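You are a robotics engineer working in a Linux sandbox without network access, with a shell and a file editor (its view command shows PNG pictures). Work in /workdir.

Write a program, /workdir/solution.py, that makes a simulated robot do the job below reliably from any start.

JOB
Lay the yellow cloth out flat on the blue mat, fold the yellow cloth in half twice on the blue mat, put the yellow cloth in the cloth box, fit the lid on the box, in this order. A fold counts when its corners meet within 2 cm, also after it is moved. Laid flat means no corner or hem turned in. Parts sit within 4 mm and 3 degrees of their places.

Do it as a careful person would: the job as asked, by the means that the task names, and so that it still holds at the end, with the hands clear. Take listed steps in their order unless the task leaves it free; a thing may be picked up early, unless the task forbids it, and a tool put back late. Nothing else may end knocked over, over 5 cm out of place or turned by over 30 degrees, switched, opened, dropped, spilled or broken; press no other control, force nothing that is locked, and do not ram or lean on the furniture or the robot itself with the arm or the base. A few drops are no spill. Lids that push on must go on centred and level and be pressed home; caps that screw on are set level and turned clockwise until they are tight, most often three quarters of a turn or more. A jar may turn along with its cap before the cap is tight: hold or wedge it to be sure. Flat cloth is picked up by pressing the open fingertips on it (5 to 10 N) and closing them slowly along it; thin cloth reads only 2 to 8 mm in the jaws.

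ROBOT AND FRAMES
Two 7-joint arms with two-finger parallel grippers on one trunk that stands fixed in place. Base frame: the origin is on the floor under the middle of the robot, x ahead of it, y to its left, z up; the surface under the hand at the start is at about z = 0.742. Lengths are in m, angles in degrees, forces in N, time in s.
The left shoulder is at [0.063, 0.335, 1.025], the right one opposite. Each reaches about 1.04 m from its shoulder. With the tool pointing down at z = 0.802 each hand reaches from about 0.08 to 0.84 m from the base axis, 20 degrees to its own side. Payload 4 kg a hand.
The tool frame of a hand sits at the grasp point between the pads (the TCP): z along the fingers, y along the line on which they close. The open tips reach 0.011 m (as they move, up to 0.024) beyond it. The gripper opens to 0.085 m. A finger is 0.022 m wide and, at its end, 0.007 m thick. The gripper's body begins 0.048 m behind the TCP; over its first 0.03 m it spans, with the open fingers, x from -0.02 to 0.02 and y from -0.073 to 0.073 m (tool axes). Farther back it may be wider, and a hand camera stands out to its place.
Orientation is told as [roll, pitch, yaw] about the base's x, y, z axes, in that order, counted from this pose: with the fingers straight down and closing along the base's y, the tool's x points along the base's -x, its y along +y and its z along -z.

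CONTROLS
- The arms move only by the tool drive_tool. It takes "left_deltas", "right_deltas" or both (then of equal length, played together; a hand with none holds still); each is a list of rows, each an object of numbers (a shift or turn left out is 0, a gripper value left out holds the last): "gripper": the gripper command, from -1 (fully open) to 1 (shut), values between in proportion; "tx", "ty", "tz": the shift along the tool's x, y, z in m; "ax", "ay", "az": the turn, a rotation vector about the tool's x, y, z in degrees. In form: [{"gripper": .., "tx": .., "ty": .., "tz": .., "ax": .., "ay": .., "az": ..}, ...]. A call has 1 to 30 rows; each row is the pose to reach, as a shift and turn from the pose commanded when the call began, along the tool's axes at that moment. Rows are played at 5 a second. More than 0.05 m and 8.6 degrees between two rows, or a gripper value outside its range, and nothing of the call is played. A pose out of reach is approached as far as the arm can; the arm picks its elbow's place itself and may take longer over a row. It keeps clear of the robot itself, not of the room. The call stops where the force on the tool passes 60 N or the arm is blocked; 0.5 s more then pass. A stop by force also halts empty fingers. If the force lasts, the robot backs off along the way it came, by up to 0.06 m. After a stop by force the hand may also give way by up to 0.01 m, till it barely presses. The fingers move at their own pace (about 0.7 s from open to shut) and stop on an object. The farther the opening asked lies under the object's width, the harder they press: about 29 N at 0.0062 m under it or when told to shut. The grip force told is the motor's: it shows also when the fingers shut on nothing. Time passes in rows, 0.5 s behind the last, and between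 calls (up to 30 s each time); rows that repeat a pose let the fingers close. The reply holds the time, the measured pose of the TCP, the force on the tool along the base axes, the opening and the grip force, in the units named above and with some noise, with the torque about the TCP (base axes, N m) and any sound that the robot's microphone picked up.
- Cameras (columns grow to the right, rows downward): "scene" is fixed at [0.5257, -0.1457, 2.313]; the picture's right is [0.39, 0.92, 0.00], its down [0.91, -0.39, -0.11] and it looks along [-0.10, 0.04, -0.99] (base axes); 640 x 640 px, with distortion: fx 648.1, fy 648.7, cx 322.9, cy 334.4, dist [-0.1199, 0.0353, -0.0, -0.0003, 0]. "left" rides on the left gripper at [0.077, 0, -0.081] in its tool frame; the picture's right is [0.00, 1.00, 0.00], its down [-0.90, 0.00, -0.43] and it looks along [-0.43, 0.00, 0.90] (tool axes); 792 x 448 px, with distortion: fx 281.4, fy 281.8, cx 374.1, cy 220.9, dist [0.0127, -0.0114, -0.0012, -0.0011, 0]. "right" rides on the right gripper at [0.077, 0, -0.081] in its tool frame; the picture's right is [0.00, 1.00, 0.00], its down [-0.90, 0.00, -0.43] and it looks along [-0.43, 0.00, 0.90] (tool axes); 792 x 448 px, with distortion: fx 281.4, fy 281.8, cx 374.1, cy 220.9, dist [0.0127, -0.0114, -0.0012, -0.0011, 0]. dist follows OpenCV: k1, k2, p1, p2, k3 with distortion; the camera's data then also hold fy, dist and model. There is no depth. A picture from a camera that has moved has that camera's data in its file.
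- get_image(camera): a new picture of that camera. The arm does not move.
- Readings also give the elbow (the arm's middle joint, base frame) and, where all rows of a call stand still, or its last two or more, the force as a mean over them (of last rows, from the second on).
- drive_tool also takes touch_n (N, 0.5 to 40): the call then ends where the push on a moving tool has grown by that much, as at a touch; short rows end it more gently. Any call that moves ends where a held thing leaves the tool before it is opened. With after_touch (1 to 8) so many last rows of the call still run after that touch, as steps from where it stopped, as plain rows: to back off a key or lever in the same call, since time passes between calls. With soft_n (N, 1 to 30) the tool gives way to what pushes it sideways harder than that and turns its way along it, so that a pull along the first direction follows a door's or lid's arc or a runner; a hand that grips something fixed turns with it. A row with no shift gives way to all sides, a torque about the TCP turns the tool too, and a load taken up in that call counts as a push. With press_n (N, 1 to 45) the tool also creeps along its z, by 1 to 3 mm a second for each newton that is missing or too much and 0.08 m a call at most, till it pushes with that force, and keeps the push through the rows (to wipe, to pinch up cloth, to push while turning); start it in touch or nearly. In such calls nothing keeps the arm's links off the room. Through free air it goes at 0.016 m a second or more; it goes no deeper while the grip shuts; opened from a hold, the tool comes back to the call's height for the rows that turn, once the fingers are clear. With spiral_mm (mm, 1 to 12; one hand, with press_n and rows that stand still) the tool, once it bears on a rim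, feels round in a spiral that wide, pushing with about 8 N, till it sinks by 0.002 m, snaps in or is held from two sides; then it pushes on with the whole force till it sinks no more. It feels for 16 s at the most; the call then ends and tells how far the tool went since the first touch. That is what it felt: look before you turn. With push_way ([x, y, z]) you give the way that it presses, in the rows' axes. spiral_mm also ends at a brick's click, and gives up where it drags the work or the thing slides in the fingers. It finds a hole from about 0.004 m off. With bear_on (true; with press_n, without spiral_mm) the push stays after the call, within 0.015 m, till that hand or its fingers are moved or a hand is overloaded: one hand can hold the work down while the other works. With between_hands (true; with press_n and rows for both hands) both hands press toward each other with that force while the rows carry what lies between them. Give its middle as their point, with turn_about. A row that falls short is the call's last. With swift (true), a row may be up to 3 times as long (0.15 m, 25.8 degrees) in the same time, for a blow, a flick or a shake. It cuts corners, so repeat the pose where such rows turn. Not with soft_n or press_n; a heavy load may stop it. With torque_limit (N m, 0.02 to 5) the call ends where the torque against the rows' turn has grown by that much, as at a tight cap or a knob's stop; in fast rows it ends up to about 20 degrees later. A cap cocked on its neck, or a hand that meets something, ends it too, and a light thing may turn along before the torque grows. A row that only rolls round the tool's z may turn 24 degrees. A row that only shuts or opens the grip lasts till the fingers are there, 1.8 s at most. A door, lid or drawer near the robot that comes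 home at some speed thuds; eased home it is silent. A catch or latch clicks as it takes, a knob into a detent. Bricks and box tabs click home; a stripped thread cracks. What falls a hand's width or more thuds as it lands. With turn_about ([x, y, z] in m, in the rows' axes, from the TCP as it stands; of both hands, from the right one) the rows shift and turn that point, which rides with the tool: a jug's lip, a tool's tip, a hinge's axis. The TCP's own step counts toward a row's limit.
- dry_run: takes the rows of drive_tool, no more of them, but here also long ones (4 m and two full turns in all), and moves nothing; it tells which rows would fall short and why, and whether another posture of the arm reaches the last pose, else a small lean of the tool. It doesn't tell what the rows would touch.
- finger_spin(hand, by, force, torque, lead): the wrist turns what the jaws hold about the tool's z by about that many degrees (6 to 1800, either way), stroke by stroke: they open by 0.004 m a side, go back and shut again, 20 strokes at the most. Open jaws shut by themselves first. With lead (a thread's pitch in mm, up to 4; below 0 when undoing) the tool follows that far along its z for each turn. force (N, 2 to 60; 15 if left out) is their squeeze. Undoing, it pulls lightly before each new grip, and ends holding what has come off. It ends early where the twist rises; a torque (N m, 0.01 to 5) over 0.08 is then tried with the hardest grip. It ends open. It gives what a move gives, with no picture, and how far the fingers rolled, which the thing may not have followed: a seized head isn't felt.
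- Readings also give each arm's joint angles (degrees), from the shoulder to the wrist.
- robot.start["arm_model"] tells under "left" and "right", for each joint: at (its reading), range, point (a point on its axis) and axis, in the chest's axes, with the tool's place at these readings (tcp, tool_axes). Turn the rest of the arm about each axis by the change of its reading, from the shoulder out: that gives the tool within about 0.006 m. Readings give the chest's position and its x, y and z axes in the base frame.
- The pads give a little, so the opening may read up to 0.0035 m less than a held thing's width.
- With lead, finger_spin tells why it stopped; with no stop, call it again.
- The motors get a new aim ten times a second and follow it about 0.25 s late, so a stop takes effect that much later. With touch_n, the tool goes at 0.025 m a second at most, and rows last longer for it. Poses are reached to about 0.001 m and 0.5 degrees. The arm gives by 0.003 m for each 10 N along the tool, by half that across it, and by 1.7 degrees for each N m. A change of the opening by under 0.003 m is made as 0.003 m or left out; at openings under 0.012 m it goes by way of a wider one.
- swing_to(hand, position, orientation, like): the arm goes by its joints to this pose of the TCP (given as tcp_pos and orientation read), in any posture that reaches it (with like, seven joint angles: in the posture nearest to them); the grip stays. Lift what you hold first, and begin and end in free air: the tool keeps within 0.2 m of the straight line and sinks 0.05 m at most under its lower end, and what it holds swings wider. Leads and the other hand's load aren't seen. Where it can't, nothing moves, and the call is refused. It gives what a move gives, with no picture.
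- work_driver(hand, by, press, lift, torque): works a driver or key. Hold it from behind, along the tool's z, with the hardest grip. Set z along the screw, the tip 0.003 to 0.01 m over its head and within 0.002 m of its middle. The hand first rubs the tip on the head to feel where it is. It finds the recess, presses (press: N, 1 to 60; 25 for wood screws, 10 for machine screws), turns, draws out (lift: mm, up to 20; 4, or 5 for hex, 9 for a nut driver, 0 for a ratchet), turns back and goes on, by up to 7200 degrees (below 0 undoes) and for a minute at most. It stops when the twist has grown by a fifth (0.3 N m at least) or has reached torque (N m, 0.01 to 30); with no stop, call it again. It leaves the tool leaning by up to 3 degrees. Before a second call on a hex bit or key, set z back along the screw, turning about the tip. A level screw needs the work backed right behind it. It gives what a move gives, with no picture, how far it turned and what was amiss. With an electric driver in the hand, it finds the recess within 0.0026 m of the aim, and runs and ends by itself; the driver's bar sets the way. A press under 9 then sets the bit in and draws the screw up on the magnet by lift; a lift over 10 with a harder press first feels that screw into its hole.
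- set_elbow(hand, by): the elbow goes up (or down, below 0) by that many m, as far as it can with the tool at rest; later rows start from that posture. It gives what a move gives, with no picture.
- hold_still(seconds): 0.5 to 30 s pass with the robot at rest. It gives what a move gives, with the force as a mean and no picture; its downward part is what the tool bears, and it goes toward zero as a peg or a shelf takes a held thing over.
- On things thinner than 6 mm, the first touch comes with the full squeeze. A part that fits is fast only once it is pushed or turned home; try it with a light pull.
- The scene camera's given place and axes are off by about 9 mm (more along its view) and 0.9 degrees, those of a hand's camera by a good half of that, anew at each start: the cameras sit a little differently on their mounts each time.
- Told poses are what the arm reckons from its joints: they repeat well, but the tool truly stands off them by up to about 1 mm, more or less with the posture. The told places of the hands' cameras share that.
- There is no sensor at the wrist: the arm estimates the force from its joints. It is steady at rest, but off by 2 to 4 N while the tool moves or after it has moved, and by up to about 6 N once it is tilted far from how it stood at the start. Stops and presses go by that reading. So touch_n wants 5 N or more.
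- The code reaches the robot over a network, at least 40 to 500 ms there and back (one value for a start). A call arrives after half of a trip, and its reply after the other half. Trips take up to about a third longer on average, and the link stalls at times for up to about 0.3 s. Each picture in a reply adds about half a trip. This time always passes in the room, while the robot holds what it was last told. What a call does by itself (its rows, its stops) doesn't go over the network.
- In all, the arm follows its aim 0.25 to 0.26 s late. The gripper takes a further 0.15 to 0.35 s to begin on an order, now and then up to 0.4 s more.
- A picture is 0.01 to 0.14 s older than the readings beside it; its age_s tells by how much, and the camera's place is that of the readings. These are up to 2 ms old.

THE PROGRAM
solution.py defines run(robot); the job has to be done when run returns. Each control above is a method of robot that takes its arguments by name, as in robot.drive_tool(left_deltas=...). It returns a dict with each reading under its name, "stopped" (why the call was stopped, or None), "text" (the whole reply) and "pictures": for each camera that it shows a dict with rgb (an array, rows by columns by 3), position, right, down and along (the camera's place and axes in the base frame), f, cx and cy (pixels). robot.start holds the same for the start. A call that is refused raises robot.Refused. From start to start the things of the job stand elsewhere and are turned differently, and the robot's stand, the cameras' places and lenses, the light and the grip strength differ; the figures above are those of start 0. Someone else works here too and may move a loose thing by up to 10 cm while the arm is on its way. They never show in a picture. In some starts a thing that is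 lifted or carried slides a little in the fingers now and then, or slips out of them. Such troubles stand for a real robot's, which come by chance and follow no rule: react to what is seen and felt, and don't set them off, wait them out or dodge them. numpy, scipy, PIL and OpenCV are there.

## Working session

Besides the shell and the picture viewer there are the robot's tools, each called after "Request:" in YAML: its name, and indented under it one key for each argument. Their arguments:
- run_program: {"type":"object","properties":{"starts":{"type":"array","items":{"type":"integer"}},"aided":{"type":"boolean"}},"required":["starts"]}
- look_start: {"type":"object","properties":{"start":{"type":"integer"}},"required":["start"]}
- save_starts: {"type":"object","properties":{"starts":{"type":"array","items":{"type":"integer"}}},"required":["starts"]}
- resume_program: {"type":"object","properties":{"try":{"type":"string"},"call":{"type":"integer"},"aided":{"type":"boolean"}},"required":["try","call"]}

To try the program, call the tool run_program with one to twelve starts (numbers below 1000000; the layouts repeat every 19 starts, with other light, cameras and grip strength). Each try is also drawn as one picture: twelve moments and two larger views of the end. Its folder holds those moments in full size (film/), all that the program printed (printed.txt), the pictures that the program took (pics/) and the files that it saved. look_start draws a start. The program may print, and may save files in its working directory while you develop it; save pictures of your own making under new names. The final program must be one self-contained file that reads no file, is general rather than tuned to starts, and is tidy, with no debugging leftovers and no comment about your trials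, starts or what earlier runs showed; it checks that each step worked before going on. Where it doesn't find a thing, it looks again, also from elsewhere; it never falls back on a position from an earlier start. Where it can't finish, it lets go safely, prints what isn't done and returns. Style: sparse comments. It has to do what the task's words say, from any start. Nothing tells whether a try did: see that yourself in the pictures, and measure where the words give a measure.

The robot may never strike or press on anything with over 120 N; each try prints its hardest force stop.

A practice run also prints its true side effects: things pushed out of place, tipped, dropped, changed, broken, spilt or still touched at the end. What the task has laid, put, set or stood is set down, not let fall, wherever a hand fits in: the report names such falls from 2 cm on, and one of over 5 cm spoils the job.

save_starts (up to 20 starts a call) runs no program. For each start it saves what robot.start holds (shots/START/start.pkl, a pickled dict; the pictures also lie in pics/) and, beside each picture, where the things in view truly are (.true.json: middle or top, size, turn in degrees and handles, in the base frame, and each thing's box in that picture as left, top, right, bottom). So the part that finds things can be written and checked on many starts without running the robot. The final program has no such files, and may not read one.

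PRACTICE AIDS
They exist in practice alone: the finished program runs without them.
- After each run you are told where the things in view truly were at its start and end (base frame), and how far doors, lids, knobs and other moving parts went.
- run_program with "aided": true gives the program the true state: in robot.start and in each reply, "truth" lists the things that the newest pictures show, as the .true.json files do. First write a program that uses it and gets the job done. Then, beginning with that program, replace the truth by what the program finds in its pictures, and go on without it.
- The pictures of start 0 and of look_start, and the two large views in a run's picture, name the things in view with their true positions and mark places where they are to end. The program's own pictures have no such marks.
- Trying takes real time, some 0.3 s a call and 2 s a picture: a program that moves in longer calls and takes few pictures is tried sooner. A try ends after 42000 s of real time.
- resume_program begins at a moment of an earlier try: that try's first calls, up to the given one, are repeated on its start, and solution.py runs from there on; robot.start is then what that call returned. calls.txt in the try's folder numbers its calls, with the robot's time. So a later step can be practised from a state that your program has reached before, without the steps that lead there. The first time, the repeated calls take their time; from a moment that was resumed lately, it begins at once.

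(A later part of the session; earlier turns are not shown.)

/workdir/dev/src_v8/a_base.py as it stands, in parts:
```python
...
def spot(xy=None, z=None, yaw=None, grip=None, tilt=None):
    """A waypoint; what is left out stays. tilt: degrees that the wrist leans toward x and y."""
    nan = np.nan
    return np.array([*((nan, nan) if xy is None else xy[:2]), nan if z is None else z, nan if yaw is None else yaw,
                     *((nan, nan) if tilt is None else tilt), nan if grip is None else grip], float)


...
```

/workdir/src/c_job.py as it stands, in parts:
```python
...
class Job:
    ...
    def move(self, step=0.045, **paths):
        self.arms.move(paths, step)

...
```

```bash
cd /workdir && cat src/d_cloth.py src/f_fold.py src/z_run.py
```

```text
    # ------------------------------------------------------------ handling cloth

    @property
    def middle(self):
        """The y at which the cloth is laid: halfway between box and lid."""
        return (self.box.corners()[:, 1].max() + LID_PARK[1] - LID / 2) / 2

    def survey(self):
        for x, apart in ((-0.09, 0.15), (-0.09, 0.18), (-0.05, 0.34)):
            places = {h: self.viewpoint(h, (x, self.middle + apart * SIDE[h]), 0.33) for h in HANDS}
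            with suppress(Trouble):
                self.travel(places)
                for hand in filter(self.arms.awkward, HANDS):
                    with suppress(self.robot.Refused):
                        dbg("SWING", hand)  #DBG
                        self.arms.swing_home(hand)
                        self.travel({hand: places[hand]})
                shape = Shape([self.look(h) for h in HANDS]); dbg_shape(self, shape, "survey"); return shape  #DBG
                return Shape([self.look(h) for h in HANDS])
        raise Trouble("the cloth is not in sight")

    def survey_with(self, hand):
        views = []
        for y in (0.22, 0.04):
            self.travel({hand: self.viewpoint(hand, (-0.11, self.middle + SIDE[hand] * y), 0.33)})
            views.append(self.look(hand))
        shape = Shape(views[::-1]); dbg_shape(self, shape, "survey1"); return shape  #DBG
        return Shape(views)

    def holds(self, hand, corner, partner=None):
        """The pinches that close about along one of the corner's hems, the handiest first.

        partner: where the other hand holds the cloth."""
        side, inward = SIDE[hand], bearing(corner.inward)
        toward = self.bearing_from_shoulder(hand, corner.xy + 0.04 * corner.inward)
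        swing = wrap(-90 * side - (inward if partner is None else bearing(partner - corner.xy)), 360)
        options = []
        for quarter, skew in product(range(4), range(-40, 41, 10)):
            turn = (side * (inward + 45 + 90 * quarter + skew - toward) + 3) % 360 - 3
            yaw, along = toward + side * turn, 45 if quarter % 2 else -45
            inset = 0.048 * heading(inward + along) + 0.026 * heading(inward - along) if corner.score >= HEM else 0.03 * corner.inward
            xy = corner.xy + inset
            tilt = self.arms.level_tilt(hand, xy, yaw, 28) if turn < 280 and self.box.distance(xy) > 0.035 else None
            if tilt is None:
                continue
            camera = np.array([[0.1, 0.025, -0.11], [0.1, -0.025, -0.11]]) @ (self.arms.leaning(tilt) @ turn_z(yaw) @ DOWN).T
            carry = side * (yaw + swing) if partner is not None else 50 + wrap(side * (yaw + swing) - 50, 360)
            twist = abs(carry - np.clip(carry, 0, 100))
            if xy[0] + camera[:, 0].max() < SIGN_X and twist < 100:
                cost = 2 * abs(skew) + norm(tilt) + twist + 0.6 * abs(carry - (90 if partner is not None else 45))
                options.append(Hold(yaw, tilt, inset, side * carry, cost))
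        return sorted(options, key=lambda hold: hold.cost)

    def two_holds(self, corners):
        """The handiest pinches, by hand, that leave each other room; None if there are none."""
        pairs = product(*(self.holds(h, corners[h], corners[OTHER[h]].xy)[:14] for h in HANDS))
        for pair in sorted(pairs, key=lambda pair: pair[0].cost + pair[1].cost):
            holds = dict(zip(HANDS, pair))
            if self.arms.clearance({h: self.over(corners[h], holds[h]) for h in HANDS}) > 0.005:
                return holds
        return None

    @staticmethod
    def over(corner, hold, z=0.09, grip=OPEN):
        return spot(corner.xy + hold.inset, z, hold.yaw, grip, hold.tilt)

    def touch(self, hands):
        self.move(0.02, **{h: spot(z=min(0.014, self.arms.at[h][2])) for h in hands})
        for hand in hands:
            if not self.arms.move({hand: spot(z=-0.018)}, 0.004, touch_n=6):
                raise Trouble("the fingers did not meet the mat")

    def slide_fingers(self, widths, press, still=0, inward=None):
        """Open or shut the fingers slowly while their tips press on the cloth.

        still: the way to a finger that stays in place.
        inward: by hand, the way in which the eased tips move further over the pleat before they shut."""
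        paths = {}
        for h, width in widths.items():
            at = self.arms.at[h]
            first, last = max(at[6], 0.015), max(width, 0.015)
            steps = [0] * int(at[6] == 0) + list(np.linspace(first, last, 1 + round(abs(last - first) / 0.005)))
            path = [spot(at[:2] + still * (at[6] - w) / 2, grip=w,
                         z=at[2] - press + finger_shortfall(at[6]) - finger_shortfall(w) + 0.0003 * (k % 2)) for k, w in enumerate(steps)]
            if inward:
                path += [spot(z=path[-1][2] + RELIEF), spot(at[:2] + 0.003 * inward[h])]
            paths[h] = path + [spot(path[-1][:2] + still * (last - width) / 4), spot(grip=width)]
        self.move(**paths)

    def pinch_here(self, hands, press, still=0, inward=None):
        """Press the open fingertips on the cloth, shut them and lift a little. Returns the hands that got nothing."""
        arms = self.arms
        self.touch(hands)
        self.held.update({h: arms.at[h][3] for h in hands})
        with suppress(Slipped):
            self.slide_fingers(dict.fromkeys(hands, 0), press, still, inward)
        dbg("SHUT", *[f"{h[0]}:{arms.width(h) * 1000:.1f}/{arms.squeeze(h):.0f}" for h in hands])  #DBG
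        lift = [spot(z=0.015, grip=0), spot()]
        paths = {h: lift for h in hands}
        anew = {h: [spot(z=arms.at[h][2] + 0.001), spot(grip=0.014), spot(), spot(grip=0), spot(), *lift] for h in hands}
        for _ in range(3):
            with suppress(Slipped):
                self.move(0.01, **paths)
            dbg("GRIP", _, *[f"{h[0]}:{arms.width(h) * 1000:.1f}/{arms.squeeze(h):.0f}" for h in paths])  #DBG
            paths = {h: anew[h] for h in hands if arms.width(h) > 0.0007 and (arms.squeeze(h) < 8 or arms.width(h) > 0.006)}
            if not paths:
                break
        empty = [h for h in hands if arms.width(h) < 0.0007]
        if empty: dbg("MISS", empty)  #DBG
        for h in empty:
            del self.held[h]
        return empty

    def corner_under(self, hand, corner):
        """The corner as it is seen from close by."""
        near = Shape([self.look(hand)])
        seen = (corner.score > SQUARE and near.square_corner(corner)
                or min(near.corners(0.04) + [near.hem_near(corner.xy)], key=lambda c: norm(c.xy - corner.xy) - 0.02 * (c.score > 0)))
        dbg_map("close", self, near.views, [seen.xy, corner.xy], [near.outline]); dbg("close", hand, corner.xy, seen.xy, round(seen.score, 2))  #DBG
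        if norm(seen.xy - corner.xy) > 0.025 or seen.inward @ corner.inward < (0.5 if seen.score else 0):
            raise Trouble("the cloth is no longer where it was seen")
        return Corner(seen.xy, corner.inward, corner.score)

    def pinch(self, corners, holds):
        """Pinch up the top layer at these corners."""
        for attempt in range(3):
            self.travel({h: self.over(c, holds[h]) for h, c in corners.items()})
            corners = {h: self.corner_under(h, c) for h, c in corners.items()}
            self.move(0.03, **{h: self.over(c, holds[h], 0.05, PINCH + 0.004 * attempt) for h, c in corners.items()})
            empty = self.pinch_here(corners, 0.0025 + 0.0007 * attempt)
            self.held.update({h: holds[h].carry for h in corners if h not in empty})
            if not empty:
                return
            corners = {h: Corner(corners[h].xy, corners[h].inward, 0.5) for h in empty}
        raise Trouble("the cloth could not be pinched")

    def check_holds(self):
        for hand in self.held:
            if self.arms.width(hand) < 0.0004:
                raise Trouble(f"the {hand} hand has lost the cloth")

    def release(self, width):
        """Set the pinched cloth down and draw the pleat out with the opening fingers."""
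        hands = list(self.held)
        self.touch(hands)
        self.slide_fingers(dict.fromkeys(hands, width), 0.0018)
        self.held = {}
        self.move(0.02, **{h: spot(z=0.06) for h in hands})

    def unhand(self, hands):
        self.held = {h: yaw for h, yaw in self.held.items() if h not in hands}
        self.move(0.025, **{h: [spot(grip=max(0.055, self.arms.at[h][6])), spot(), self.rise(h, 0.08)] for h in hands})

    def holding(self, hand, x, aside, z, lean=0):
        """A waypoint on the hand's own side at which the held cloth leads toward the other hand."""
        side, xy = SIDE[hand], np.array([x, self.middle + SIDE[hand] * aside])
        return spot(xy, z, side * np.clip(side * self.held[hand], side * self.easy_yaw(hand, xy, 0), 100), None, (0, side * lean))

    def pair(self, x, z, gap):
        return {h: self.holding(h, x, gap / 2, z, np.clip(300 * (0.27 - gap), 0, 25)) for h in HANDS}

    def move_pair(self, waypoints, step=0.03, **options):
        self.arms.move({h: [w[h] for w in waypoints] for h in HANDS}, step, **options)
        self.check_holds()

    def gap(self):
        return norm(self.arms.tip("left") - self.arms.tip("right"))

    def trail(self, hand):
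        """Hang the cloth from one hand and draw it out along the mat."""
        path = ((-0.02, -0.06, max(0.3, self.arms.at[hand][2])), (0.07, -0.19, 0.45), (0.06, -0.17, 0.44),
                (-0.04, 0.0, 0.29), (-0.135, 0.16, 0.11), (-0.17, 0.22, 0.025), (-0.17, 0.22, 0.015))
        self.move(0.03, **{hand: [self.rise(hand)] + [self.holding(hand, *point) for point in path]})
        self.check_holds()

    def let_go(self):
        """Bring whatever cloth the hands still hold down on the mat, and open them."""
        arms = self.arms
        for most in (2, 1, 1):
            with suppress(Trouble):
                held = [h for h in self.held if 0.0003 < arms.width(h) < 0.02][:most]
                self.held = {h: self.held[h] for h in held}
                for h in set(HANDS) - set(held):
                    self.open_hand(h, 0.055)
                    self.move(**{h: self.rise(h, 0.07)})
                astray = any(arms.at[h][2] > 0.06 or arms.at[h][0] < TABLE_EDGE + 0.045 for h in held)
                if astray and len(held) == 1:
                    self.park(OTHER[held[0]])
                    self.trail(held[0])
                elif astray:
                    shift = [-0.05, self.middle] - np.mean([arms.at[h][:2] for h in held], 0)
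                    self.move(0.025, **{h: [spot(arms.at[h][:2] + shift), spot(z=0.04)] for h in held})
                break
        self.unhand(HANDS)

    # ------------------------------------------------------------ folding

    def edge_under(self, hand, xy, out, length=CLOTH):
        """The middle of a straight edge, as it is seen from close by."""
        shape, axes = Shape([self.look(hand)]), np.array([out, across(out)])
        local = (shape.outline - xy) @ axes.T
        beside = local[abs(local[:, 0] + 0.035) < 0.025, 1]
        parts = local[(abs(local) < [0.025, 0.04]).all(1), 0], beside[abs(beside - length / 2) < 0.025], beside[abs(beside + length / 2) < 0.025]
        dbg_map("edge", self, shape.views, [xy], [shape.outline]); dbg("edge", hand, [round(float(np.median(p)), 4) if len(p) else None for p in parts])  #DBG
        if min(map(len, parts)) < 6:
            raise Trouble("the cloth is no longer where it was seen")
        hem, one_end, other_end = map(np.median, parts)
        return xy + np.array([hem + shape.grid.cell / 2, (one_end + other_end) / 2]) @ axes

    def pinch_ridge(self):
        """Pinch up a ridge from one hand to the other."""
        empty, at = HANDS, self.arms.at
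        inward = {h: unit(at[OTHER[h]][:2] - at[h][:2]) for h in HANDS}
        for press in (0.0022, 0.0026, 0.003):
            empty = self.pinch_here(empty, press, inward=inward)
            if not empty:
                snap(self, "pinch")  #DBG
                return
            self.move(**{h: [spot(z=0.035), spot(grip=PINCH)] for h in empty})
        raise Trouble("the cloth could not be pinched")

    def fold(self, centre, way, path, lean=0, veer=0):
        """Lift the ridge till both halves hang from it, and lay them down together along way.

        On the way down the right hand leans ahead and the ridge veers, by so many degrees."""
        start, (end, low) = dict(self.arms.at), path[-1]
        span = start["left"][:2] - start["right"][:2]

        def at(ahead, z, grip=0):
            turn = wrap(bearing(across(way)) - bearing(span), 360) + np.interp(ahead, (path[1][0], end), (0, veer))
            axes = turn_z(turn)[:2, :2]
            leans = {"left": 0, "right": lean * way * np.interp(ahead - end, (-0.2, -0.035, 0.008, 0.027), (0, 1, 1, 0))}
            return {h: spot(centre + ahead * way + SIDE[h] * axes @ span / 2, z, s[3] + turn, grip, axes @ s[4:6] + leans[h])
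                    for h, s in start.items()}

        self.move_pair([{h: spot(z=z) for h in HANDS} for z in (0.14, 0.15, 0.16, 0.17, 0.185, 0.185)], 0.015)
        tr(self, "up")  #DBG
        self.move_pair([at(path[0][0], 0.19)] * 5, 0.02)
        tr(self, "hang")  #DBG
        self.move_pair([at(*point) for point in path], 0.015)
        tr(self, "down")  #DBG
        self.held = {}
        self.move_pair([at(end + 0.012, low + lean / 8000, 0.03), at(end + 0.027, low, 0.06), at(end + 0.05, low, 0.06), at(end + 0.05, 0.07, 0.06)], 0.01)

    def fold_once(self, slab):
        """Halve the cloth and leave it askew, so that the arms pass each other at the second fold."""
        outs = {h: heading(slab.yaw + 90 * SIDE[h]) for h in HANDS}
        edges = {h: slab.centre + out * slab.size[1] / 2 for h, out in outs.items()}
        self.travel({h: spot(edges[h] - FROM_HEM * outs[h], 0.09, slab.yaw + 90 * SIDE[h], PINCH, (0, 0)) for h in HANDS})
        self.move(**{h: spot(self.edge_under(h, edges[h], outs[h]) - FROM_HEM * outs[h], 0.04) for h in HANDS})
        self.pinch_ridge()
        centre = np.array([max(-0.04, self.frame.from_base([0.43, 0, 0])[0]), self.middle + 0.01])
        askew = np.clip(self.bearing_from_shoulder("left", centre + [0.02, 0.14]) + 40, 10, 35)
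        _A[0] = askew  #DBG
        self.fold(centre, heading(askew), FIRST_LAY)

    @staticmethod
    def strips(view, xy, inward):
        """The open edge near xy, and how wide a strip of the lower layer shows in its right, middle and left part."""
        edges, depths, shadow = hem_shadows(view, xy - 0.15 * across(inward), xy + 0.15 * across(inward), inward, 0.001)
        if abs(np.median(edges) - 0.01) > 0.02:
            raise Trouble("the cloth is no longer where it was seen")
        shadow = shadow * (depths < 0.0225)
        strips = depths[np.arange(len(depths)), shadow.argmax(1)] * (shadow.max(1) > 0.04)
        dbg("STRIP", np.round(edges[::14] * 1000).astype(int), np.round(np.median(strips.reshape(3, -1), 1) * 1000, 1), "".join("%x" % min(15, round(s * 1000)) if s else "." for s in strips))  #DBG
        return xy + np.median(edges) * inward, np.median(strips.reshape(3, -1), 1)

    def draw_back(self, hem, out, strokes):
        """Hands pin the crease with one finger and draw the upper layer toward it with the other.

        Between fingers so close together the lower layer does not buckle along."""
        self.travel({h: spot(hem + 0.1435 * out + 0.118 * SIDE[h] * across(out), 0.05, bearing(out) + 90 * SIDE[h], 0.034, (0, 0)) for h in HANDS}, 0.05)
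        self.touch(HANDS)
        dbg("STROKES", {h[0]: round(float(s) * 1000, 1) for h, s in strokes.items()})  #DBG
        self.slide_fingers({h: 0.034 - stroke for h, stroke in strokes.items()}, 0.002, out)

    def bare_strip(self, hem, out):
        """Draw the upper layer back till an even strip of the lower one shows. Returns the open edge and the strip's width."""
        for _ in range(8):
            self.travel({"right": spot(hem + 0.02 * out, 0.05, bearing(out), PINCH, -14 * out), "left": spot()}, 0.05)
            view = self.look("right")
            hem, (right, middle, left) = self.strips(view, hem, out)
            tr(self, "drag")  #DBG
            if middle > STRIP - 0.0017 and (abs(left - right) < 0.004 or max(left, right) > STRIP + 0.003):
                dbg("HEMLEN %.0f" % (1000 * hem_length(view, hem, out)))  #DBG
                if hem_length(view, hem, out) < CLOTH - 0.0105:
                    raise Misfolded("a corner is tucked under")
                return hem, middle
            wanted = max(STRIP + (left + right) / 2 - middle, left, right)
            lack = {"left": wanted - left, "right": wanted - right}
            self.draw_back(hem, out, {h: max(s + 0.0007, 0.0036) if s > 0.0008 else 0.0 for h, s in lack.items()})
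        raise Misfolded("the lower layer does not show")

    def fold_again(self, slab):
        """Fold across the first crease. At the open edge a strip of the lower layer is bared and pinched; the upper layer rides on it."""
        out = heading(slab.yaw)
        _A[0] = slab.yaw  #DBG
        hem, strip = self.bare_strip(slab.centre - out * slab.size[0] / 2, out)
        crease, depth = hem + CLOTH / 2 * out, min(strip - 0.0017, 0.006)
        self.travel({"left": spot(crease - FROM_HEM * out, 0.08, slab.yaw + 180, PINCH, 4 * out)}, 0.05)
        hem, crease = self.edge_under("right", hem, -out), self.edge_under("left", crease, out)
        self.move(0.025, left=spot(crease - FROM_HEM * out, 0.025), right=spot(hem + (depth - FINGER / 2) * out, 0.016, tilt=2 * out))
        self.pinch_ridge()
        self.fold((hem + crease) / 2 - 0.01 * (out + across(out)), -across(out), SECOND_LAY, 40, -12)

    def stagger(self, slab):
        """How far the hems that show at the open corner of the folded cloth lie apart, at its left and at its near side."""
        corner = slab.corners()[1]
        self.park("left")
        self.travel({"right": spot(corner + 0.035 * heading(slab.yaw - 45), 0.075, slab.yaw - 45, OPEN, (0, 0))})
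        view, steps = self.look("right"), []
        for along, inward in permutations([heading(slab.yaw), heading(slab.yaw - 90)]):
            _, depths, shadow = hem_shadows(view, corner + 0.01 * along, corner + 0.11 * along, inward, 0.005)
            steps.append(np.sort((depths * (shadow > 0.035) * (depths < 0.045)).max(1))[-3])
        tr(self, "top"); dbg("STAGGER", np.round(np.array(steps) * 1000))  #DBG
        return np.array(steps)

    def even_up(self, slab, side, step):
        """Pin the lower layers where they show at this side, and draw the top layer toward the pinning finger."""
        out, width = heading(slab.yaw + 90 + 90 * side), max(0.03, step + 0.008)
        xy = slab.corners()[1] + 0.04 * heading(slab.yaw - 90 * side) - (0.007 + width / 2) * out
        self.travel({"right": spot(xy, 0.07, slab.yaw - 180 + 90 * side, width, 3 * out)}, 0.07)
        self.touch(["right"])
        self.slide_fingers({"right": width - (step - 0.006)}, 0.002, out)
        self.move(0.02, right=spot(z=0.06))

    def layers_meet(self, slab):
        """Whether the corners of the folded cloth meet, once a top layer that lies short is drawn up to the others."""
        for strokes_left in (2, 1, 0):
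            steps = self.stagger(slab)
            if not strokes_left or not 0.0135 < steps.max() < 0.029 or abs(self.box.distance(slab.corners()[1])) < 0.018:
                return norm(steps) < 0.0175
            self.even_up(slab, steps.argmax(), steps.max())

    def stow(self, slab):
        """Stand the second crease up between the fingers and draw the cloth over the rim, so that its layers never hang apart."""
        body = heading(slab.yaw + 90)
        edge = slab.centre - body * slab.size[1] / 2
        self.measure_box()
        self.travel({"right": spot(edge + 0.03 * body, 0.09, slab.yaw - 180, PINCH, (0, 0))})
        seen = Shape([self.look("right")]).hem_near(edge)
        if norm(seen.xy - edge) > 0.008:
            raise Trouble("the cloth is no longer where it was seen")
        self.move(0.03, right=spot(seen.xy + 0.01 * body, 0.05, tilt=-3 * body))
        if self.pinch_here(["right"], 0.003, body):
            raise Trouble("the cloth could not be pinched")
        snap(self, "gather")  #DBG
        box, body = self.box, heading(self.box.yaw + 90)
        for path in (((0.19, 0.035),), ((0.15, 0.085), (0.06, 0.085), (-0.025, 0.06), (-0.075, 0.02))):
            self.move(0.015, right=[spot(z=0.035)] + [spot(box.centre + way * body, z, box.yaw - 180, None, (0, 0)) for way, z in path])
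            self.check_holds()
            tr(self, "drawn")  #DBG
        self.release(0.03)
        tr(self, "released")  #DBG
        _A[0] = 0  #DBG

    def cloth_in_box(self):
        """Whether the cloth lies in the box, still folded."""
        self.measure_box()
        try:
            shape = Shape([self.look("right")], 0.007)
        except Trouble:
            return False
        dbg_shape(self, shape, "boxed")  #DBG
        slab = shape.rectangle()
        return (self.box.distance(shape.outline).max() < 0 and abs(slab.size - CLOTH / 2).max() < 0.018 and shape.misfit(slab) < 0.027
                and self.layers_meet(slab))

    # ------------------------------------------------------------ all steps in order

    def pack_cloth(self):
        """Go on from whatever state the cloth is seen in, till it lies folded in the box."""
        expected = ()
        for _ in range(24):
            shape = self.survey()
            folds = next(filter(shape.folded, expected), 0)
            if not shape.folded(folds) or folds == 2 and not self.layers_meet(shape.rectangle()):
                self.done = folds = 0
                shape = self.spread(shape)
            self.done, expected = folds + 1, (folds + 1,) if folds < 2 else ()
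            dbg("STEP", STEPS[self.done])  #DBG
            try:
                (self.fold_once, self.fold_again, self.stow)[folds](shape.rectangle())
            except Misfolded:
                dbg("TROUBLE", _sys.exc_info()[1])  #DBG
                expected = ()
            except Trouble:
                dbg("TROUBLE", _sys.exc_info()[1])  #DBG
                expected += (folds,)
                self.let_go()
            if folds == 2 and self.cloth_in_box():
                self.done = 4
                return
        raise Trouble("the cloth does not stay folded")

    def work(self):
        self.get_ready()
        self.carry_lid(LID_PARK)
        self.pack_cloth()
        self.fit_lid()
        self.done = 5

    def withdraw(self):
        for step in (self.let_go, lambda: self.park("left"), lambda: self.park("right")):
            with suppress(Trouble, self.robot.Refused):
                step()


def run(robot):
    robot = DbgRobot(robot)  #DBG
    job = Job(robot)
    try:
        job.work()
    except (Trouble, robot.Refused) as trouble:
        print(f"Not done: {', '.join(STEPS[job.done:])} ({trouble}).")
    except Exception:  #DBG
        dbg(_tb.format_exc()); print(_tb.format_exc()[-60:]); return  #DBG
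    job.withdraw()
    job.look("right"); dbg("END", job.done); dbg_truth(job.frame, "box lid"); dbg_truth(job.frame, "cloth box")  #DBG
```

```bash
cd /workdir && cat src/e_spread.py src/g_lid.py src/dbg.py
```

```text
    # ------------------------------------------------------------ laying the cloth flat

    def lay(self):
        """Lift the cloth, draw it taut and drag it down over the mat.

        What comes down as a whole sheet is drawn on till the held hem is past the table's edge, where its pleat can drop out."""
        way = unit(self.arms.at["left"][:2] - self.arms.at["right"][:2])

        def aloft(gap):
            return {h: spot([-0.03, self.middle] + SIDE[h] * way * gap / 2, 0.37) for h in HANDS}

        self.move_pair([{h: self.rise(h, 0.1) for h in HANDS}, aloft(max(0.17, self.gap() - 0.01))])
        if way[1] < 0.9:
            self.move_pair([aloft(0.34)], 0.004, touch_n=5)
        self.move_pair([self.pair(0.06, 0.37, np.clip(self.gap() - 0.01, 0.17, 0.27))])
        self.move_pair([self.pair(0.06, 0.37, 0.42)], 0.004, touch_n=5)
        gap = self.gap() - 0.005
        dbg("gap", gap, self.held); _A[0] = 0; snap(self, "taut")  #DBG
        self.move_pair([self.pair(x, z, gap) for x, z in [(0.14, 0.37)] * 4 + [(0.135, 0.31), (-0.1, 0.13)]], 0.025)
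        whole = gap > 0.24 and self.covers((0.065, self.middle - 0.14), (0.105, self.middle + 0.14))
        self.move_pair([self.pair(TABLE_EDGE + (-0.035 if whole else 0.05), 0.025, gap)], 0.025)
        self.unhand(HANDS)

    def covers(self, low, high):
        share = Grid(low, high, 0.004).share([self.look(h) for h in HANDS], is_yellow)
        dbg("WHOLE", "%.2f %.2f" % (np.nanmean(share), np.isfinite(share).mean())); dbg_truth(self.frame)  #DBG
        return np.nansum(share) > 0.8 * max(np.isfinite(share).sum(), share.size / 3)

    @staticmethod
    def side_tips(shape, held):
        """Places on the sides of the drawn-out cloth, first those that stick out most."""
        distance = norm(shape.outline - held)
        aside = across(unit(shape.outline[np.argmax(distance)] - held))
        flank = sorted(shape.outline[abs(distance - 0.26) < 0.03], key=lambda xy: xy @ aside)
        tips = [c for c in shape.corners() if 0.19 < norm(c.xy - held) < 0.35] + [shape.hem_near(xy) for xy in flank[:1] + flank[-1:]]
        return sorted(tips, key=lambda c: -abs((c.xy - held) @ aside) - 0.15 * c.score)

    def open_out(self, shape):
        """Draw the cloth out by one corner, then lay it from that corner and one of its sides."""
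        options = [(c, hold) for c in shape.corners() for hold in self.holds("left", c)[:1]]
        if not options:
            return self.fetch(shape)
        corner, hold = max(options, key=lambda option: option[0].score + 2 * norm(option[0].xy - shape.centre))
        self.park("right")
        self.pinch({"left": corner}, {"left": hold})
        self.trail("left")
        self.move(left=spot(tilt=(0, 22)))
        left = self.arms.at["left"]
        for corner in self.side_tips(self.survey_with("right"), left[:2]):
            for hold in self.holds("right", corner, left[:2])[:6]:
                if self.arms.clearance({"left": left, "right": self.over(corner, hold)}) > 0:
                    dbg("pick", corner.xy, corner.score, hold)  #DBG
                    self.pinch({"right": corner}, {"right": hold})
                    return self.lay()
        self.unhand(["left"])

    def fetch(self, shape):
        """Pinch the cloth where it is easiest to reach, also in the box, and bring it to the middle of the mat."""
        room = np.minimum(cv2.distanceTransform(shape.mask.astype(np.uint8), cv2.DIST_L2, 3) * shape.grid.cell, 0.035)
        ease = np.minimum(room, abs(self.box.distance(shape.grid.xy)) - 0.015) - 0.02 * norm(shape.grid.xy - [-0.08, self.middle])
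        xy = shape.grid.xy[np.unravel_index(np.argmax(ease), ease.shape)]
        hand = "left" if xy[1] > self.middle else "right"
        self.park(OTHER[hand])
        self.travel({hand: spot(xy, 0.1, self.easy_yaw(hand, xy, 60), 0.05, (0, 0))}, 0.1)
        self.arms.move({hand: spot(z=-0.018)}, 0.004, touch_n=6)
        self.held[hand] = self.arms.at[hand][3]
        self.slide_fingers({hand: 0}, 0.003)
        self.move(0.03, **{hand: spot(z=0.36)})
        self.trail(hand)
        self.unhand([hand])

    def hem_to_lift(self, shape):
        """The ends of the best stretch of hem that begins at a square corner, and their holds; None if none shows."""
        corners = [c for c in shape.corners() if c.score > (HEM if shape.cover > 0.45 else SQUARE)]
        pairs = list(permutations(corners, 2))
        pairs += [pair for c in corners if c.score > SQUARE for end in shape.hem_ends(c) for pair in permutations((c, end))]
        options = []
        for left, right in pairs:
            length, along = norm(left.xy - right.xy), unit(left.xy - right.xy)
            inner = across(along) * np.sign((shape.centre - left.xy) @ across(along))
            if 0.21 < length < 0.37 and along[1] > -0.3 and min(left.inward @ unit(inner - along), right.inward @ unit(inner + along)) > 0.88:
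                ends = {"left": left, "right": right}
                if holds := self.two_holds(ends):
                    merit = 2 * length + sum(c.score + c.xy[0] - holds[h].cost / 600 for h, c in ends.items()) / 2
                    options.append((merit, ends, holds))
        return max(options, key=lambda option: option[0])[1:] if options else None

    @staticmethod
    def far_corners(shape):
        """The two far corners by hand, if the cloth lies in its full width and hangs over the table's edge."""
        slab = shape.rectangle()
        if shape.overhangs() and slab.size[0] > 0.22 and 0.32 < slab.size[1] < 0.39 and shape.cover * CLOTH ** 2 > 0.9 * slab.size.prod():
            ways = {h: heading(slab.yaw + 45 * SIDE[h]) for h in HANDS}
            return {h: Corner(shape.outline[np.argmax(shape.outline @ way)], -way, 0.0) for h, way in ways.items()}
        return None

    @staticmethod
    def slack_diagonal(shape):
        """Where four square corners show, the two that lie across the shorter diagonal, by hand; else None."""
        corners = sorted([c for c in shape.corners()[:4] if c.score > 0.72], key=lambda c: bearing(c.xy - shape.centre))
        if len(corners) < 4 or shape.cover < 0.8:
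            return None
        ends = min((corners[::2], corners[1::2]), key=lambda ends: norm(ends[0].xy - ends[1].xy))
        if 0.012 < CLOTH * 2 ** 0.5 - norm(ends[0].xy - ends[1].xy) < 0.09:
            return dict(zip(HANDS, sorted(ends, key=lambda c: -c.xy[1])))
        return None

    def drag(self, corners, shifts):
        """Press the shut fingertips on two corners and move them through these shifts."""
        places = {h: c.xy + 0.026 * c.inward for h, c in corners.items()}
        self.travel({h: spot(xy, 0.06, self.easy_yaw(h, xy, 10), 0, (0, 0)) for h, xy in places.items()})
        self.touch(HANDS)
        self.move(0.01, **{h: [spot(z=self.arms.at[h][2] - 0.0012)] + [spot(xy + shift) for shift in shifts[h]] + [spot()] for h, xy in places.items()})
        self.move(0.02, **{h: spot(z=0.06) for h in HANDS})

    def stretch(self, corners):
        span = corners["left"].xy - corners["right"].xy
        self.drag(corners, {h: [SIDE[h] * unit(span) * (CLOTH * 2 ** 0.5 - norm(span)) / 2] for h in HANDS})

    def draw_in(self, corners):
        """Draw the far hem taut and on, till the whole cloth is on the mat."""
        span = corners["left"].xy - corners["right"].xy
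        width = min(norm(span) + 0.025, CLOTH + 0.002)
        self.drag(corners, {h: [SIDE[h] * unit(span) * (width - norm(span)) / 2, [FAR_HEM, self.middle + SIDE[h] * width / 2] - c.xy]
                            for h, c in corners.items()})

    def brush(self, corner):
        """Sweep a turned-in tip outward, with the shut fingers just clear of the cloth, and press it flat."""
        hand = "left" if corner.xy[1] > self.middle else "right"
        start, end = (corner.xy + depth * corner.inward for depth in (0.07, 0.012))
        self.travel({hand: spot(start, 0.06, self.easy_yaw(hand, start, 10), 0, (0, 0))})
        self.touch([hand])
        self.move(0.008, **{hand: [spot(z=self.arms.at[hand][2] + 0.0015), spot(end)]})
        tr(self, "swept")  #DBG
        self.touch([hand])
        self.move(0.02, **{hand: spot(z=0.06)})
        tr(self, "pressed")  #DBG

    def spread(self, shape):
        """Work on the cloth till it lies flat."""
        lays = stretches = 0
        for _ in range(24):
            far, diagonal = self.far_corners(shape), self.slack_diagonal(shape)
            try:
                if self.box.distance(shape.centre) < 0.03:
                    self.fetch(shape)
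                elif far and stretches < 2:
                    dbg("STEP draw")  #DBG
                    stretches += 1
                    self.draw_in(far)
                elif shape.about_folded(0, 0.03) and shape.dog_ears() and stretches < 3:
                    dbg("STEP brush")  #DBG
                    stretches += 1
                    self.brush(min(shape.dog_ears(), key=lambda c: c.xy[0]))
                elif diagonal and stretches < 3:
                    dbg("STEP stretch")  #DBG
                    stretches += 1
                    self.stretch(diagonal)
                elif lays < (6 if shape.cover > 0.6 else 3) and (hem := self.hem_to_lift(shape)):
                    dbg("STEP", "hem" if min(c.score for c in hem[0].values()) == HEM else "edge", "%.0f" % (100 * norm(hem[0]["left"].xy - hem[0]["right"].xy))); dbg([c.xy for c in hem[0].values()], hem[1])  #DBG
                    lays, stretches = lays + 1, 0
                    self.pinch(*hem)
                    self.lay()
                else:
                    dbg("STEP open")  #DBG
                    lays = stretches = 0
                    self.open_out(shape)
            except Trouble:
                dbg("TROUBLE", _sys.exc_info()[1])  #DBG
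                self.let_go()
            shape = self.survey()
            if shape.folded(0):
                return shape
        raise Trouble("the cloth does not lie flat")

    # ------------------------------------------------------------ box and lid

    def look_down(self, hand, xy):
        self.travel({hand: self.viewpoint(hand, xy, 0.27)}, 0.11)
        return self.look(hand)

    def measure_box(self):
        for aside in ((0, 0), (0.05, 0.05), (-0.03, -0.06)):
            view = self.look_down("right", self.box.centre + aside)
            box = locate_box([view], self.lid)
            if box and fit_slabs([(box, [view], whiteness, 0.15)])[0] > 0.6:
                self.box = box
                dbg("measure box", box.centre, box.yaw, box.size); dbg_truth(self.frame, "cloth box")  #DBG
                return
        raise Trouble("the box is not in sight")

    def find_knob(self, hand):
        """Look for the lid's knob from above; it may be on the mat or on the box."""
        for xy in (self.lid.centre, np.array([-0.05, 0.3 * SIDE[hand]]), np.array([-0.05, self.middle])):
            knob = locate_knob(self.look_down(hand, xy))
            if knob is not None:
                self.lid.centre = knob
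                dbg("find knob", knob); dbg_truth(self.frame, "box lid"); dbg_state(self)  #DBG
                return
        raise Trouble("the lid is not in sight")

    def knob_under(self, hand, top):
        """Where the knob is, seen from just above it."""
        grid = Grid(self.lid.centre - 0.07, self.lid.centre + 0.07, 0.001)
        view = self.look(hand)
        green = np.nan_to_num(grid.share([view], is_green, top)).astype(np.float32)
        fits = cv2.filter2D(green, -1, disc(16), borderType=cv2.BORDER_CONSTANT)
        if fits.max() < 0.8:
            raise Trouble("the lid is no longer where it was seen")
        places = grid.xy[fits > fits.max() - 0.03]
        return places[np.argmax(norm(places - view.pose()[0][:2]))]

    def take_lid(self, hand):
        """Grip the knob and lift the lid a little."""
        arms, xy = self.arms, self.lid.centre
        toward = self.bearing_from_shoulder(hand, xy)
        yaws = [toward + SIDE[hand] * turn for turn in (75, 180)]
        stances = [(yaw, tilt) for yaw, tilt in ((yaw, arms.level_tilt(hand, xy, yaw)) for yaw in yaws) if tilt is not None]
        if not stances:
            raise Trouble("the lid is out of reach")
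        yaw, tilt = min(stances, key=lambda stance: round(norm(stance[1]) / 8))
        top = KNOB_HEIGHT
        if self.box.distance(xy) < 0.7 * LID:
            self.travel({hand: spot(xy, 0.1, yaw, 0, tilt)}, 0.11)
            arms.move({hand: spot(z=top - 0.005)}, 0.005, touch_n=5)
            top = max(top, arms.tip(hand)[2])
        self.travel({hand: spot(xy, top + 0.05, yaw, OPEN, tilt)}, 0.11)
        for height in (0.02, 0.005):
            self.move(**{hand: spot(xy, top + height)})
            before, xy = xy, self.knob_under(hand, top)
            dbg("knob", xy, top)  #DBG
        if norm(xy - before) > 0.006:
            raise Trouble("the lid is no longer where it was seen")
        if arms.move({hand: [spot(xy), spot(z=top - KNOB_HEIGHT + KNOB_GRIP)]}, 0.005, touch_n=8):
            raise Trouble("the fingers met the knob")
        self.move(**{hand: spot(grip=0)})
        self.move(0.01, **{hand: spot(z=arms.at[hand][2] + 0.012)})
        self.check_knob(hand)

    def check_knob(self, hand):
        self.lid.centre = self.arms.at[hand][:2].copy()
        if not 0.027 < self.arms.width(hand) < 0.036:
            raise Trouble("the knob is not in the fingers")

    def lid_waypoint(self, hand, xy, yaw):
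        """Where the hand has to go so that the lid, as it now sits in the fingers, has this place and yaw."""
        view, at = self.look(hand), self.arms.at[hand]
        eye, z = view.pose()[0], at[2] - KNOB_GRIP + LID_HEIGHT
        grid = Grid(at[:2] - 0.25, at[:2] + 0.25, 0.004)
        lid = Slab(*best_rectangle(grid, grid.share([view], is_pale, z), (LID, LID), range(-45, 45, 2), norm(grid.xy - at[:2]) < 0.005)[:2], LID, z, z)
        quality = fit_slabs([(lid, [view], whiteness, 0.15)])[0]
        slid = eye + (at_height(lid.centre, z) - eye) * LID / lid.size[0] - at_height(at[:2], z)
        slid *= quality > 0.6 and 0.005 < norm(slid) < 0.03
        self.lid_sag = -slid[2]
        dbg("held", lid.centre, lid.yaw, lid.size[0], quality, slid); dbg_truth(self.frame, "box lid")  #DBG
        turn = wrap(yaw - lid.yaw, 90)
        return spot(xy - slid[:2], yaw=at[3] + turn, tilt=turn_z(turn)[:2, :2] @ at[4:6])

    def open_hand(self, hand, width=OPEN):
        """Open the hand; if it holds the lid, lower that first till it rests."""
        arms = self.arms
        if arms.at[hand][6] == 0 and arms.width(hand) > 0.02:
            arms.move({hand: spot(z=KNOB_GRIP - 0.004)}, 0.004, touch_n=6)
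        self.move(**{hand: spot(grip=max(width, arms.at[hand][6]))})

    def carry_lid(self, xy):
        """Bring the lid to xy on the mat, square to the box."""
        for _ in range(5):
            hand = "left" if max(xy[1], self.lid.centre[1]) > self.middle + 0.1 else "right"
            with suppress(Trouble):
                self.park(OTHER[hand])
                self.take_lid(hand)
                self.move(0.025, **{hand: self.lid_waypoint(hand, xy, self.box.yaw)})
                self.check_knob(hand)
            self.open_hand(hand)
            self.find_knob(hand)
            if norm(self.lid.centre - xy) < 0.025:
                return
        raise Trouble("the lid could not be moved")

    def seat_lid(self):
        """Set the held lid into the box's mouth and press it home."""
        arms, box = self.arms, self.box
        above = KNOB_GRIP + BOX_HEIGHT + 0.014
        self.move(0.02, right=self.lid_waypoint("right", box.centre + unit(self.lid.centre - box.centre) * 0.3, box.yaw))
        self.move(0.02, right=[spot(z=above + self.lid_sag), spot(box.centre)])
        for twist in (0, 0, 1, -1):
            self.check_knob("right")
            self.move(0.005, right=self.lid_waypoint("right", box.centre, box.yaw + twist))
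            home = KNOB_GRIP + BOX_HEIGHT - LID_PLUG + self.lid_sag
            arms.move({"right": spot(z=home - 0.008)}, 0.003, touch_n=6)
            if arms.tip("right")[2] > home + 0.0028:
                arms.feel_round("right")
            dbg("seat", arms.tip("right"), home)  #DBG
            if arms.tip("right")[2] < home + 0.0028:
                arms.move({"right": spot(z=home - 0.012)}, 0.002, touch_n=15)
                return
            self.move(0.005, right=spot(z=above + self.lid_sag))
        self.move(0.005, right=self.lid_waypoint("right", box.centre, box.yaw))

    def lid_sits(self):
        """Press on two opposite corners of the lid and feel whether both are down on the rim."""
        heights = []
        for corner in self.box.corners()[::2]:
            xy = self.box.centre + 0.75 * (corner - self.box.centre)
            self.travel({"right": spot(xy, 0.1, self.easy_yaw("right", xy), 0, (0, 0))}, 0.1)
            self.move(right=spot(z=0.068))
            self.arms.move({"right": spot(z=0.035)}, 0.002, touch_n=6)
            heights.append(self.arms.tip("right")[2] - (BOX_HEIGHT + LID_HEIGHT - LID_PLUG))
        dbg("heights", np.array(heights))  #DBG
        return -0.006 < min(heights) and max(heights) < 0.0008

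    def fit_lid(self):
        for _ in range(3):
            self.carry_lid(np.array([-0.07, self.middle]))
            with suppress(Trouble):
                self.park("left")
                self.measure_box()
                self.take_lid("right")
                self.seat_lid()
            self.open_hand("right")
            self.find_knob("right")
            if norm(self.lid.centre - self.box.centre) < 0.025 and self.lid_sits():
                return
        raise Trouble("the lid does not sit on the box")

import sys as _sys, contextlib as _cl, time as _time, json as _json, traceback as _tb
_log = open("log.txt", "w")
_T = {}
_N = [0]
_LIMIT = [300]
def dbg(*a):
    print(*[np.round(x, 4).tolist() if isinstance(x, (np.ndarray, float)) else x for x in a], file=_log, flush=True)
@_cl.contextmanager
def suppress(*kinds):
    try: yield
    except kinds as e: dbg("TROUBLE (suppressed)", e)
def dbg_note(reply):
    for t in reply.get("truth") or []:
        _T[t["name"] + (" top" if "top" in t and t["name"] != "blue mat" else "")] = t
def dbg_move(arms, track, options):
    r = arms.reply
    for h in track:
        dbg(f"    #{_N[0]} t={r['clock']:.1f} {h[0]}", arms.tip(h), "err %.4f" % norm(arms.measured(h)[0] - arms.aim[h][0]), "yaw %.0f" % arms.at[h][3],
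            "F", np.round(arms.force(h), 1), "w", r[h + "_grip_width"], r[h + "_grasp_force"], "q", np.round(r[h + "_joint angles"]).astype(int).tolist(), (r["stopped"] or "")[:110])
    extra = [l for l in r["text"].split("\n") if "sound" in l or "reach" in l or "heard" in l]
    if extra: dbg("    !!", extra)
def dbg_truth(frame, what="yellow cloth"):
    t = _T.get(what)
    if t is None: return None
    if what == "yellow cloth":
        k = frame.from_base(np.array(t["own_corners"]))
        dbg("  TRUE cloth", np.round(k, 3), "open", t["lies_open"], "top %.3f" % (t["top_z"] - TABLE_Z), "gaps", [int(1000 * d) for d in sorted(norm(k[i] - k[j]) for i in range(4) for j in range(i)) if d < 0.12]); return k
    c = frame.from_base(np.array(t.get("centre", t.get("top"))))
    dbg("  TRUE", what, c, "yaw %.1f" % wrap(t["yaw"] - bearing(frame.axes[:, 0]), 90), "tilt", t.get("tilt")); return c
class DbgRobot:
    def __init__(self, robot):
        self._r, self.start, self.Refused = robot, robot.start, robot.Refused
        dbg_note(robot.start)
    def __getattr__(self, name):
        def call(**kw):
            _N[0] += 1
            if _N[0] > _LIMIT[0]: raise RuntimeError("call limit")
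            rep = getattr(self._r, name)(**kw); dbg_note(rep); return rep
        return call
def dbg_map(name, job, views, marks=(), lines=(), low=(-0.3, -0.3), high=(0.26, 0.36)):
    if name == "boxed": low, high = (-0.3, -0.68), (0.26, -0.02)
    g = Grid(low, high, 0.001); ims = []
    for v in views:
        rgb, clear = v.sample(at_height(g.xy, 0)); im = np.ascontiguousarray((rgb * np.where(clear, 1, 0.5)[..., None])[..., ::-1].astype(np.uint8))
        px = lambda p: tuple(int(round(x)) for x in ((np.asarray(p)[:2] - g.low) / g.cell)[::-1])
        for l in lines: cv2.polylines(im, [np.array([px(p) for p in l])], True, (0, 0, 255), 1)
        for i, m in enumerate(marks): cv2.circle(im, px(m), 5, (0, 0, 255) if i == 0 else (255, 0, 255), 1)
        ims.append(im)
    cv2.imwrite(f"m{_N[0]:03d}_{name}.jpg", np.hstack(ims), [1, 92])
_S = {}
def dbg_state(job):
    sl = lambda x: [x.centre.tolist(), x.yaw]
    _S[_N[0]] = dict(origin=job.frame.origin.tolist(), axes=job.frame.axes.tolist(), mounts={k: v.tolist() for k, v in job.mounts.items()},
                     lid=sl(job.lid), box=sl(job.box), held={h: float(x) for h, x in job.held.items()})
    _json.dump(_S, open("state.json", "w"))
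def dbg_resume(robot):
    """A job as it stood in an earlier try (RESUME is put in by build.py)."""
    robot = DbgRobot(robot); _N[0] = RESUME["call"]
    start = dict(robot.start)
    if "left_tcp_pos" not in start: start = dict(robot._r.hold_still(seconds=0.5)); _N[0] += 1
    start["arm_model"] = RESUME["arm_model"]; robot.start = start
    job = Job(robot)
    job.frame.origin, job.frame.axes = np.array(RESUME["origin"]), np.array(RESUME["axes"])
    for k, v in RESUME["mounts"].items(): job.mounts[k][:] = v
    job.lid = Slab(*RESUME.get("lid", [LID_PARK, 0]), LID, LID_HEIGHT, LID_HEIGHT)
    job.box = Slab(*RESUME.get("box", [[-0.046, -0.344], 0]), BOX, 0.002, BOX_HEIGHT)
    job.held = dict(RESUME.get("held", {}))
    for h in HANDS:
        job.arms.at[h][3] = 130 * SIDE[h]
        if job.arms.width(h) < 0.01: job.arms.at[h][6] = 0
    job.arms.adopt()
    return job
def dbg_shape(job, shape, name, marks=None):
    cs = shape.corners(); dbg_state(job)
    r = shape.rectangle()
    dbg(f"[{_N[0]}]", name, "cover %.3f" % shape.cover, "rect %.3fx%.3f yaw %.0f misfit %.3f" % (*r.size, r.yaw, shape.misfit(r)), "corners", [(np.round(c.xy, 3).tolist(), round(bearing(c.inward)), round(c.score, 2)) for c in cs])
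    dbg_truth(job.frame)
    dbg_map(name, job, shape.views, marks if marks is not None else [c.xy for c in cs], [shape.outline])
def snap(job, name, hands=("right",)):
    for h in hands:
        v = job.look(h); cv2.imwrite(f"r{_N[0]:03d}_{name}_{h[0]}.jpg", v.rgb[..., ::-1].astype(np.uint8), [1, 92])
    dbg_state(job); t = _T.get("yellow cloth")
    if t is None: return
    k = job.frame.from_base(np.array(t["own_corners"])) @ turn_z(_A[0])
    dbg("--", _N[0], name, " ".join("(%d %d %d)" % tuple(np.round(p * 1000)) for p in k), "top %d" % (1000 * (t["top_z"] - TABLE_Z)), "gaps", [int(1000 * d) for d in sorted(norm(k[i] - k[j]) for i in range(4) for j in range(i)) if d < 0.12])
_A = [23]
def tr(job, name):
    dbg_state(job); t = _T.get("yellow cloth")
    if t is None: return
    k = job.frame.from_base(np.array(t["own_corners"])) @ turn_z(_A[0])
    dbg("--", _N[0], name, " ".join("(%d %d %d)" % tuple(np.round(p * 1000)) for p in k), "top %d" % (1000 * (t["top_z"] - TABLE_Z)), "gaps", [int(1000 * d) for d in sorted(norm(k[i] - k[j]) for i in range(4) for j in range(i)) if d < 0.12][-2:])
```

```bash
cd /workdir && cp -r src dev/src_v9 && python3 - <<'E'
import sys; sys.path.insert(0,'dev'); from ed import *
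sub(D, "paths[h] = path + [spot(path[-1][:2] + still * (last - width) / 4), spot(grip=width)]", "paths[h] = path + [spot(), spot(grip=width)]")
sub(F, """        self.move(0.03, right=spot(seen.xy + 0.01 * body, 0.05, tilt=-3 * body))
""", """        self.move(0.03, right=spot(seen.xy - 0.0015 * body, 0.03, grip=0.0385, tilt=-3.3 * body))
        self.move(0.004, right=[spot(z=0.001), spot(), spot(seen.xy + 0.0085 * body), spot()])
""")
sub(F, "SECOND_LAY, 40, -12)", "SECOND_LAY, 40, -5)")
E
cat dev/tops.py dev/off.py dev/cv.py dev/st.py; ls runs | tail -20
```

```text
import sys; sys.path.insert(0,'/workdir/dev')
from off import *
P=lambda l:np.array([[int(x) for x in m.split()] for m in re.findall(r'\((-?\d+ -?\d+ -?\d+)\)',l)])
T=[]
for d in sorted(sum((glob.glob(f'/workdir/runs/{r}_*') for r in sys.argv[1:]),[])):
    run=os.path.basename(d); log=open(d+'/log.txt').read()
    for m in re.finditer(r'^-- (\d+) top (.*)',log,re.M):
        n=int(m[1]); k=P(m[2]); v=view_at(run,n); sh=Shape([v],0.005); eye,ax=v.pose()
        inw=-across(unit(ax[0,:2]))
        c=Corner(sh.outline[np.argmin(sh.outline@inw)],inw,1); c=sh.square_corner(c) or c
        G=max(norm(a-b) for a in k for b in k); txt=[]; S=[]
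        for s in (-1,1):
            along,inn=heading(bearing(inw)+45*s),heading(bearing(inw)-45*s)
            e,dep,sha=hem_shadows(v,c.xy+0.01*along,c.xy+0.11*along,inn,0.005)
            st=(dep*(sha>0.035)*(dep<0.045)).max(1); S.append(np.median(st[1:8]))
            txt.append(' '.join('%2d'%round(x*1000) if x else ' .' for x in st)+' e%3d s%2d'%(1000*np.median(e),100*np.median(sha.max(1))))
        print('%2s %3d G%2d S%2d'%(run[9:],n,G,1000*np.hypot(*S)),' | '.join(txt))
# offline helpers: load the sources, a run's state and its pictures
import glob,json,re,sys,types,os
src=''.join(open(f).read() for f in sorted(glob.glob('/workdir/src/[a-z]_*.py')))
src='\n'.join(l for l in src.split('\n') if '#DBG' not in l)
exec(compile(src,'src','exec'))
def state(run,call=10**9):
    S=json.load(open(f'/workdir/runs/{run}/state.json')); k=max([int(c) for c in S if int(c)<=call] or [min(map(int,S))]); s=S[str(k)]
    fr=Frame(); fr.origin,fr.axes=np.array(s['origin']),np.array(s['axes']); return fr,s
def view(run,name):
    fr,s=state(run); cam=name.split('_')[1]
    p=json.load(open(f'/workdir/runs/{run}/pics/{name}.json')); p['rgb']=cv2.imread(f'/workdir/runs/{run}/pics/{name}.png')[...,::-1]
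    return View(p,fr,np.array(s['mounts'][cam]),cam if cam!='scene' else None)
def pic_of(run,call):
    calls=[x.split() for x in open(f'/workdir/runs/{run}/calls.txt') if x[0].isdigit()]
    pics=sorted((p for p in glob.glob(f'/workdir/runs/{run}/pics/*.png') if '/000_' not in p),key=lambda p:int(os.path.basename(p).split('_')[0]))
    ks=[int(x[0]) for x in calls if x[3].startswith('get_image')][-len(pics):]
    return os.path.basename(pics[max(i for i,k in enumerate(ks) if k<=call)])[:-4]
def view_at(run,call): return view(run,pic_of(run,call))
import sys; sys.path.insert(0,'/workdir/dev')
from off import *
P=lambda l:np.array([[int(x) for x in m.split()] for m in re.findall(r'\((-?\d+ -?\d+ -?\d+)\)',l)])
ims=[]
for a in sys.argv[2:]:
    s,n=a.split(':'); run=f'{sys.argv[1]}_start{s}'; v=view_at(run,int(n)); sh=Shape([v],0.006)
    g=Grid(sh.centre-0.12,sh.centre+0.1199,0.0005); rgb,_=v.sample(at_height(g.xy,0.006))
    im=np.ascontiguousarray(rgb[...,::-1].astype(np.uint8))
    m=re.search(rf'^-- {n} top (.*)',open(f'/workdir/runs/{run}/log.txt').read(),re.M)
    if m and sh.centre[1]<-0.2:
        for p in P(m[1])/1000:
            q=v.land(v.sight(p),0.006); cv2.circle(im,tuple(int(x) for x in ((q-g.low)/g.cell)[::-1]),2,(0,0,255),-1)
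    cv2.putText(im,a,(5,470),0,0.7,(0,0,255),2); ims.append(im)
while len(ims)%4: ims.append(ims[0]*0)
cv2.imwrite('/tmp/a.png',np.vstack([np.hstack(ims[i:i+4]) for i in range(0,len(ims),4)]))
# st.py RUN [starts]: corners through the stow, as Ua La Ub relative to Lb
import sys,glob,numpy as np,re
ds=[f'/workdir/runs/{sys.argv[1]}_start{s}' for s in sys.argv[2:]] or sorted(glob.glob(f'/workdir/runs/{sys.argv[1]}_*'))
P=lambda l:np.array([[int(x) for x in m.split()] for m in re.findall(r'\((-?\d+ -?\d+ -?\d+)\)',l)])
gap=lambda k:max(np.linalg.norm(a-b) for a in k for b in k)
for d in ds:
    for part in open(d+'/log.txt').read().split('STEP the second fold')[1:]:
        part=re.split(r'STEP (packed|open|edge|hem)',part)[0]; S={}; seq=[]
        for m in re.finditer(r'^-- (\d+) (\w+) (.*)',part,re.M): S.setdefault(m[2],[]).append((m[1],P(m[3]))); seq.append((m[2],P(m[3]),m[1]))
        if 'gather' not in S: continue
        k0,k=S['drag'][0][1],S['pinch'][0][1]; o=np.argsort(k[:,1]); mv=S['drag'][-1][1][:,0]*1.01-k0[:,0]
        (La,Ua),(Lb,Ub)=sorted(o[:2],key=lambda i:mv[i]),sorted(o[2:],key=lambda i:mv[i])
        stack=lambda k:''.join('(%d %d)'%tuple((k[i]-k[Lb])[:2]) for i in (Ua,La,Ub))+'G%d'%gap(k)
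        i=[n for n,_,_ in seq].index('down')
        print(d.split('start')[1]+':'+S['gather'][0][0],' '.join(re.findall(r'GRIP \d (.*)',part.split('STEP put')[1])),*['| '+n[:3]+' '+stack(k) for n,k,_ in seq[i+1:]])
089_start50
089_start51
090_start42
091_start42
092_start52
092_start53
092_start54
092_start55
092_start56
092_start57
092_start58
092_start59
092_start61
092_start63
092_start65
092_start67
093_start61
094_start61
095_start61
096_start61
```

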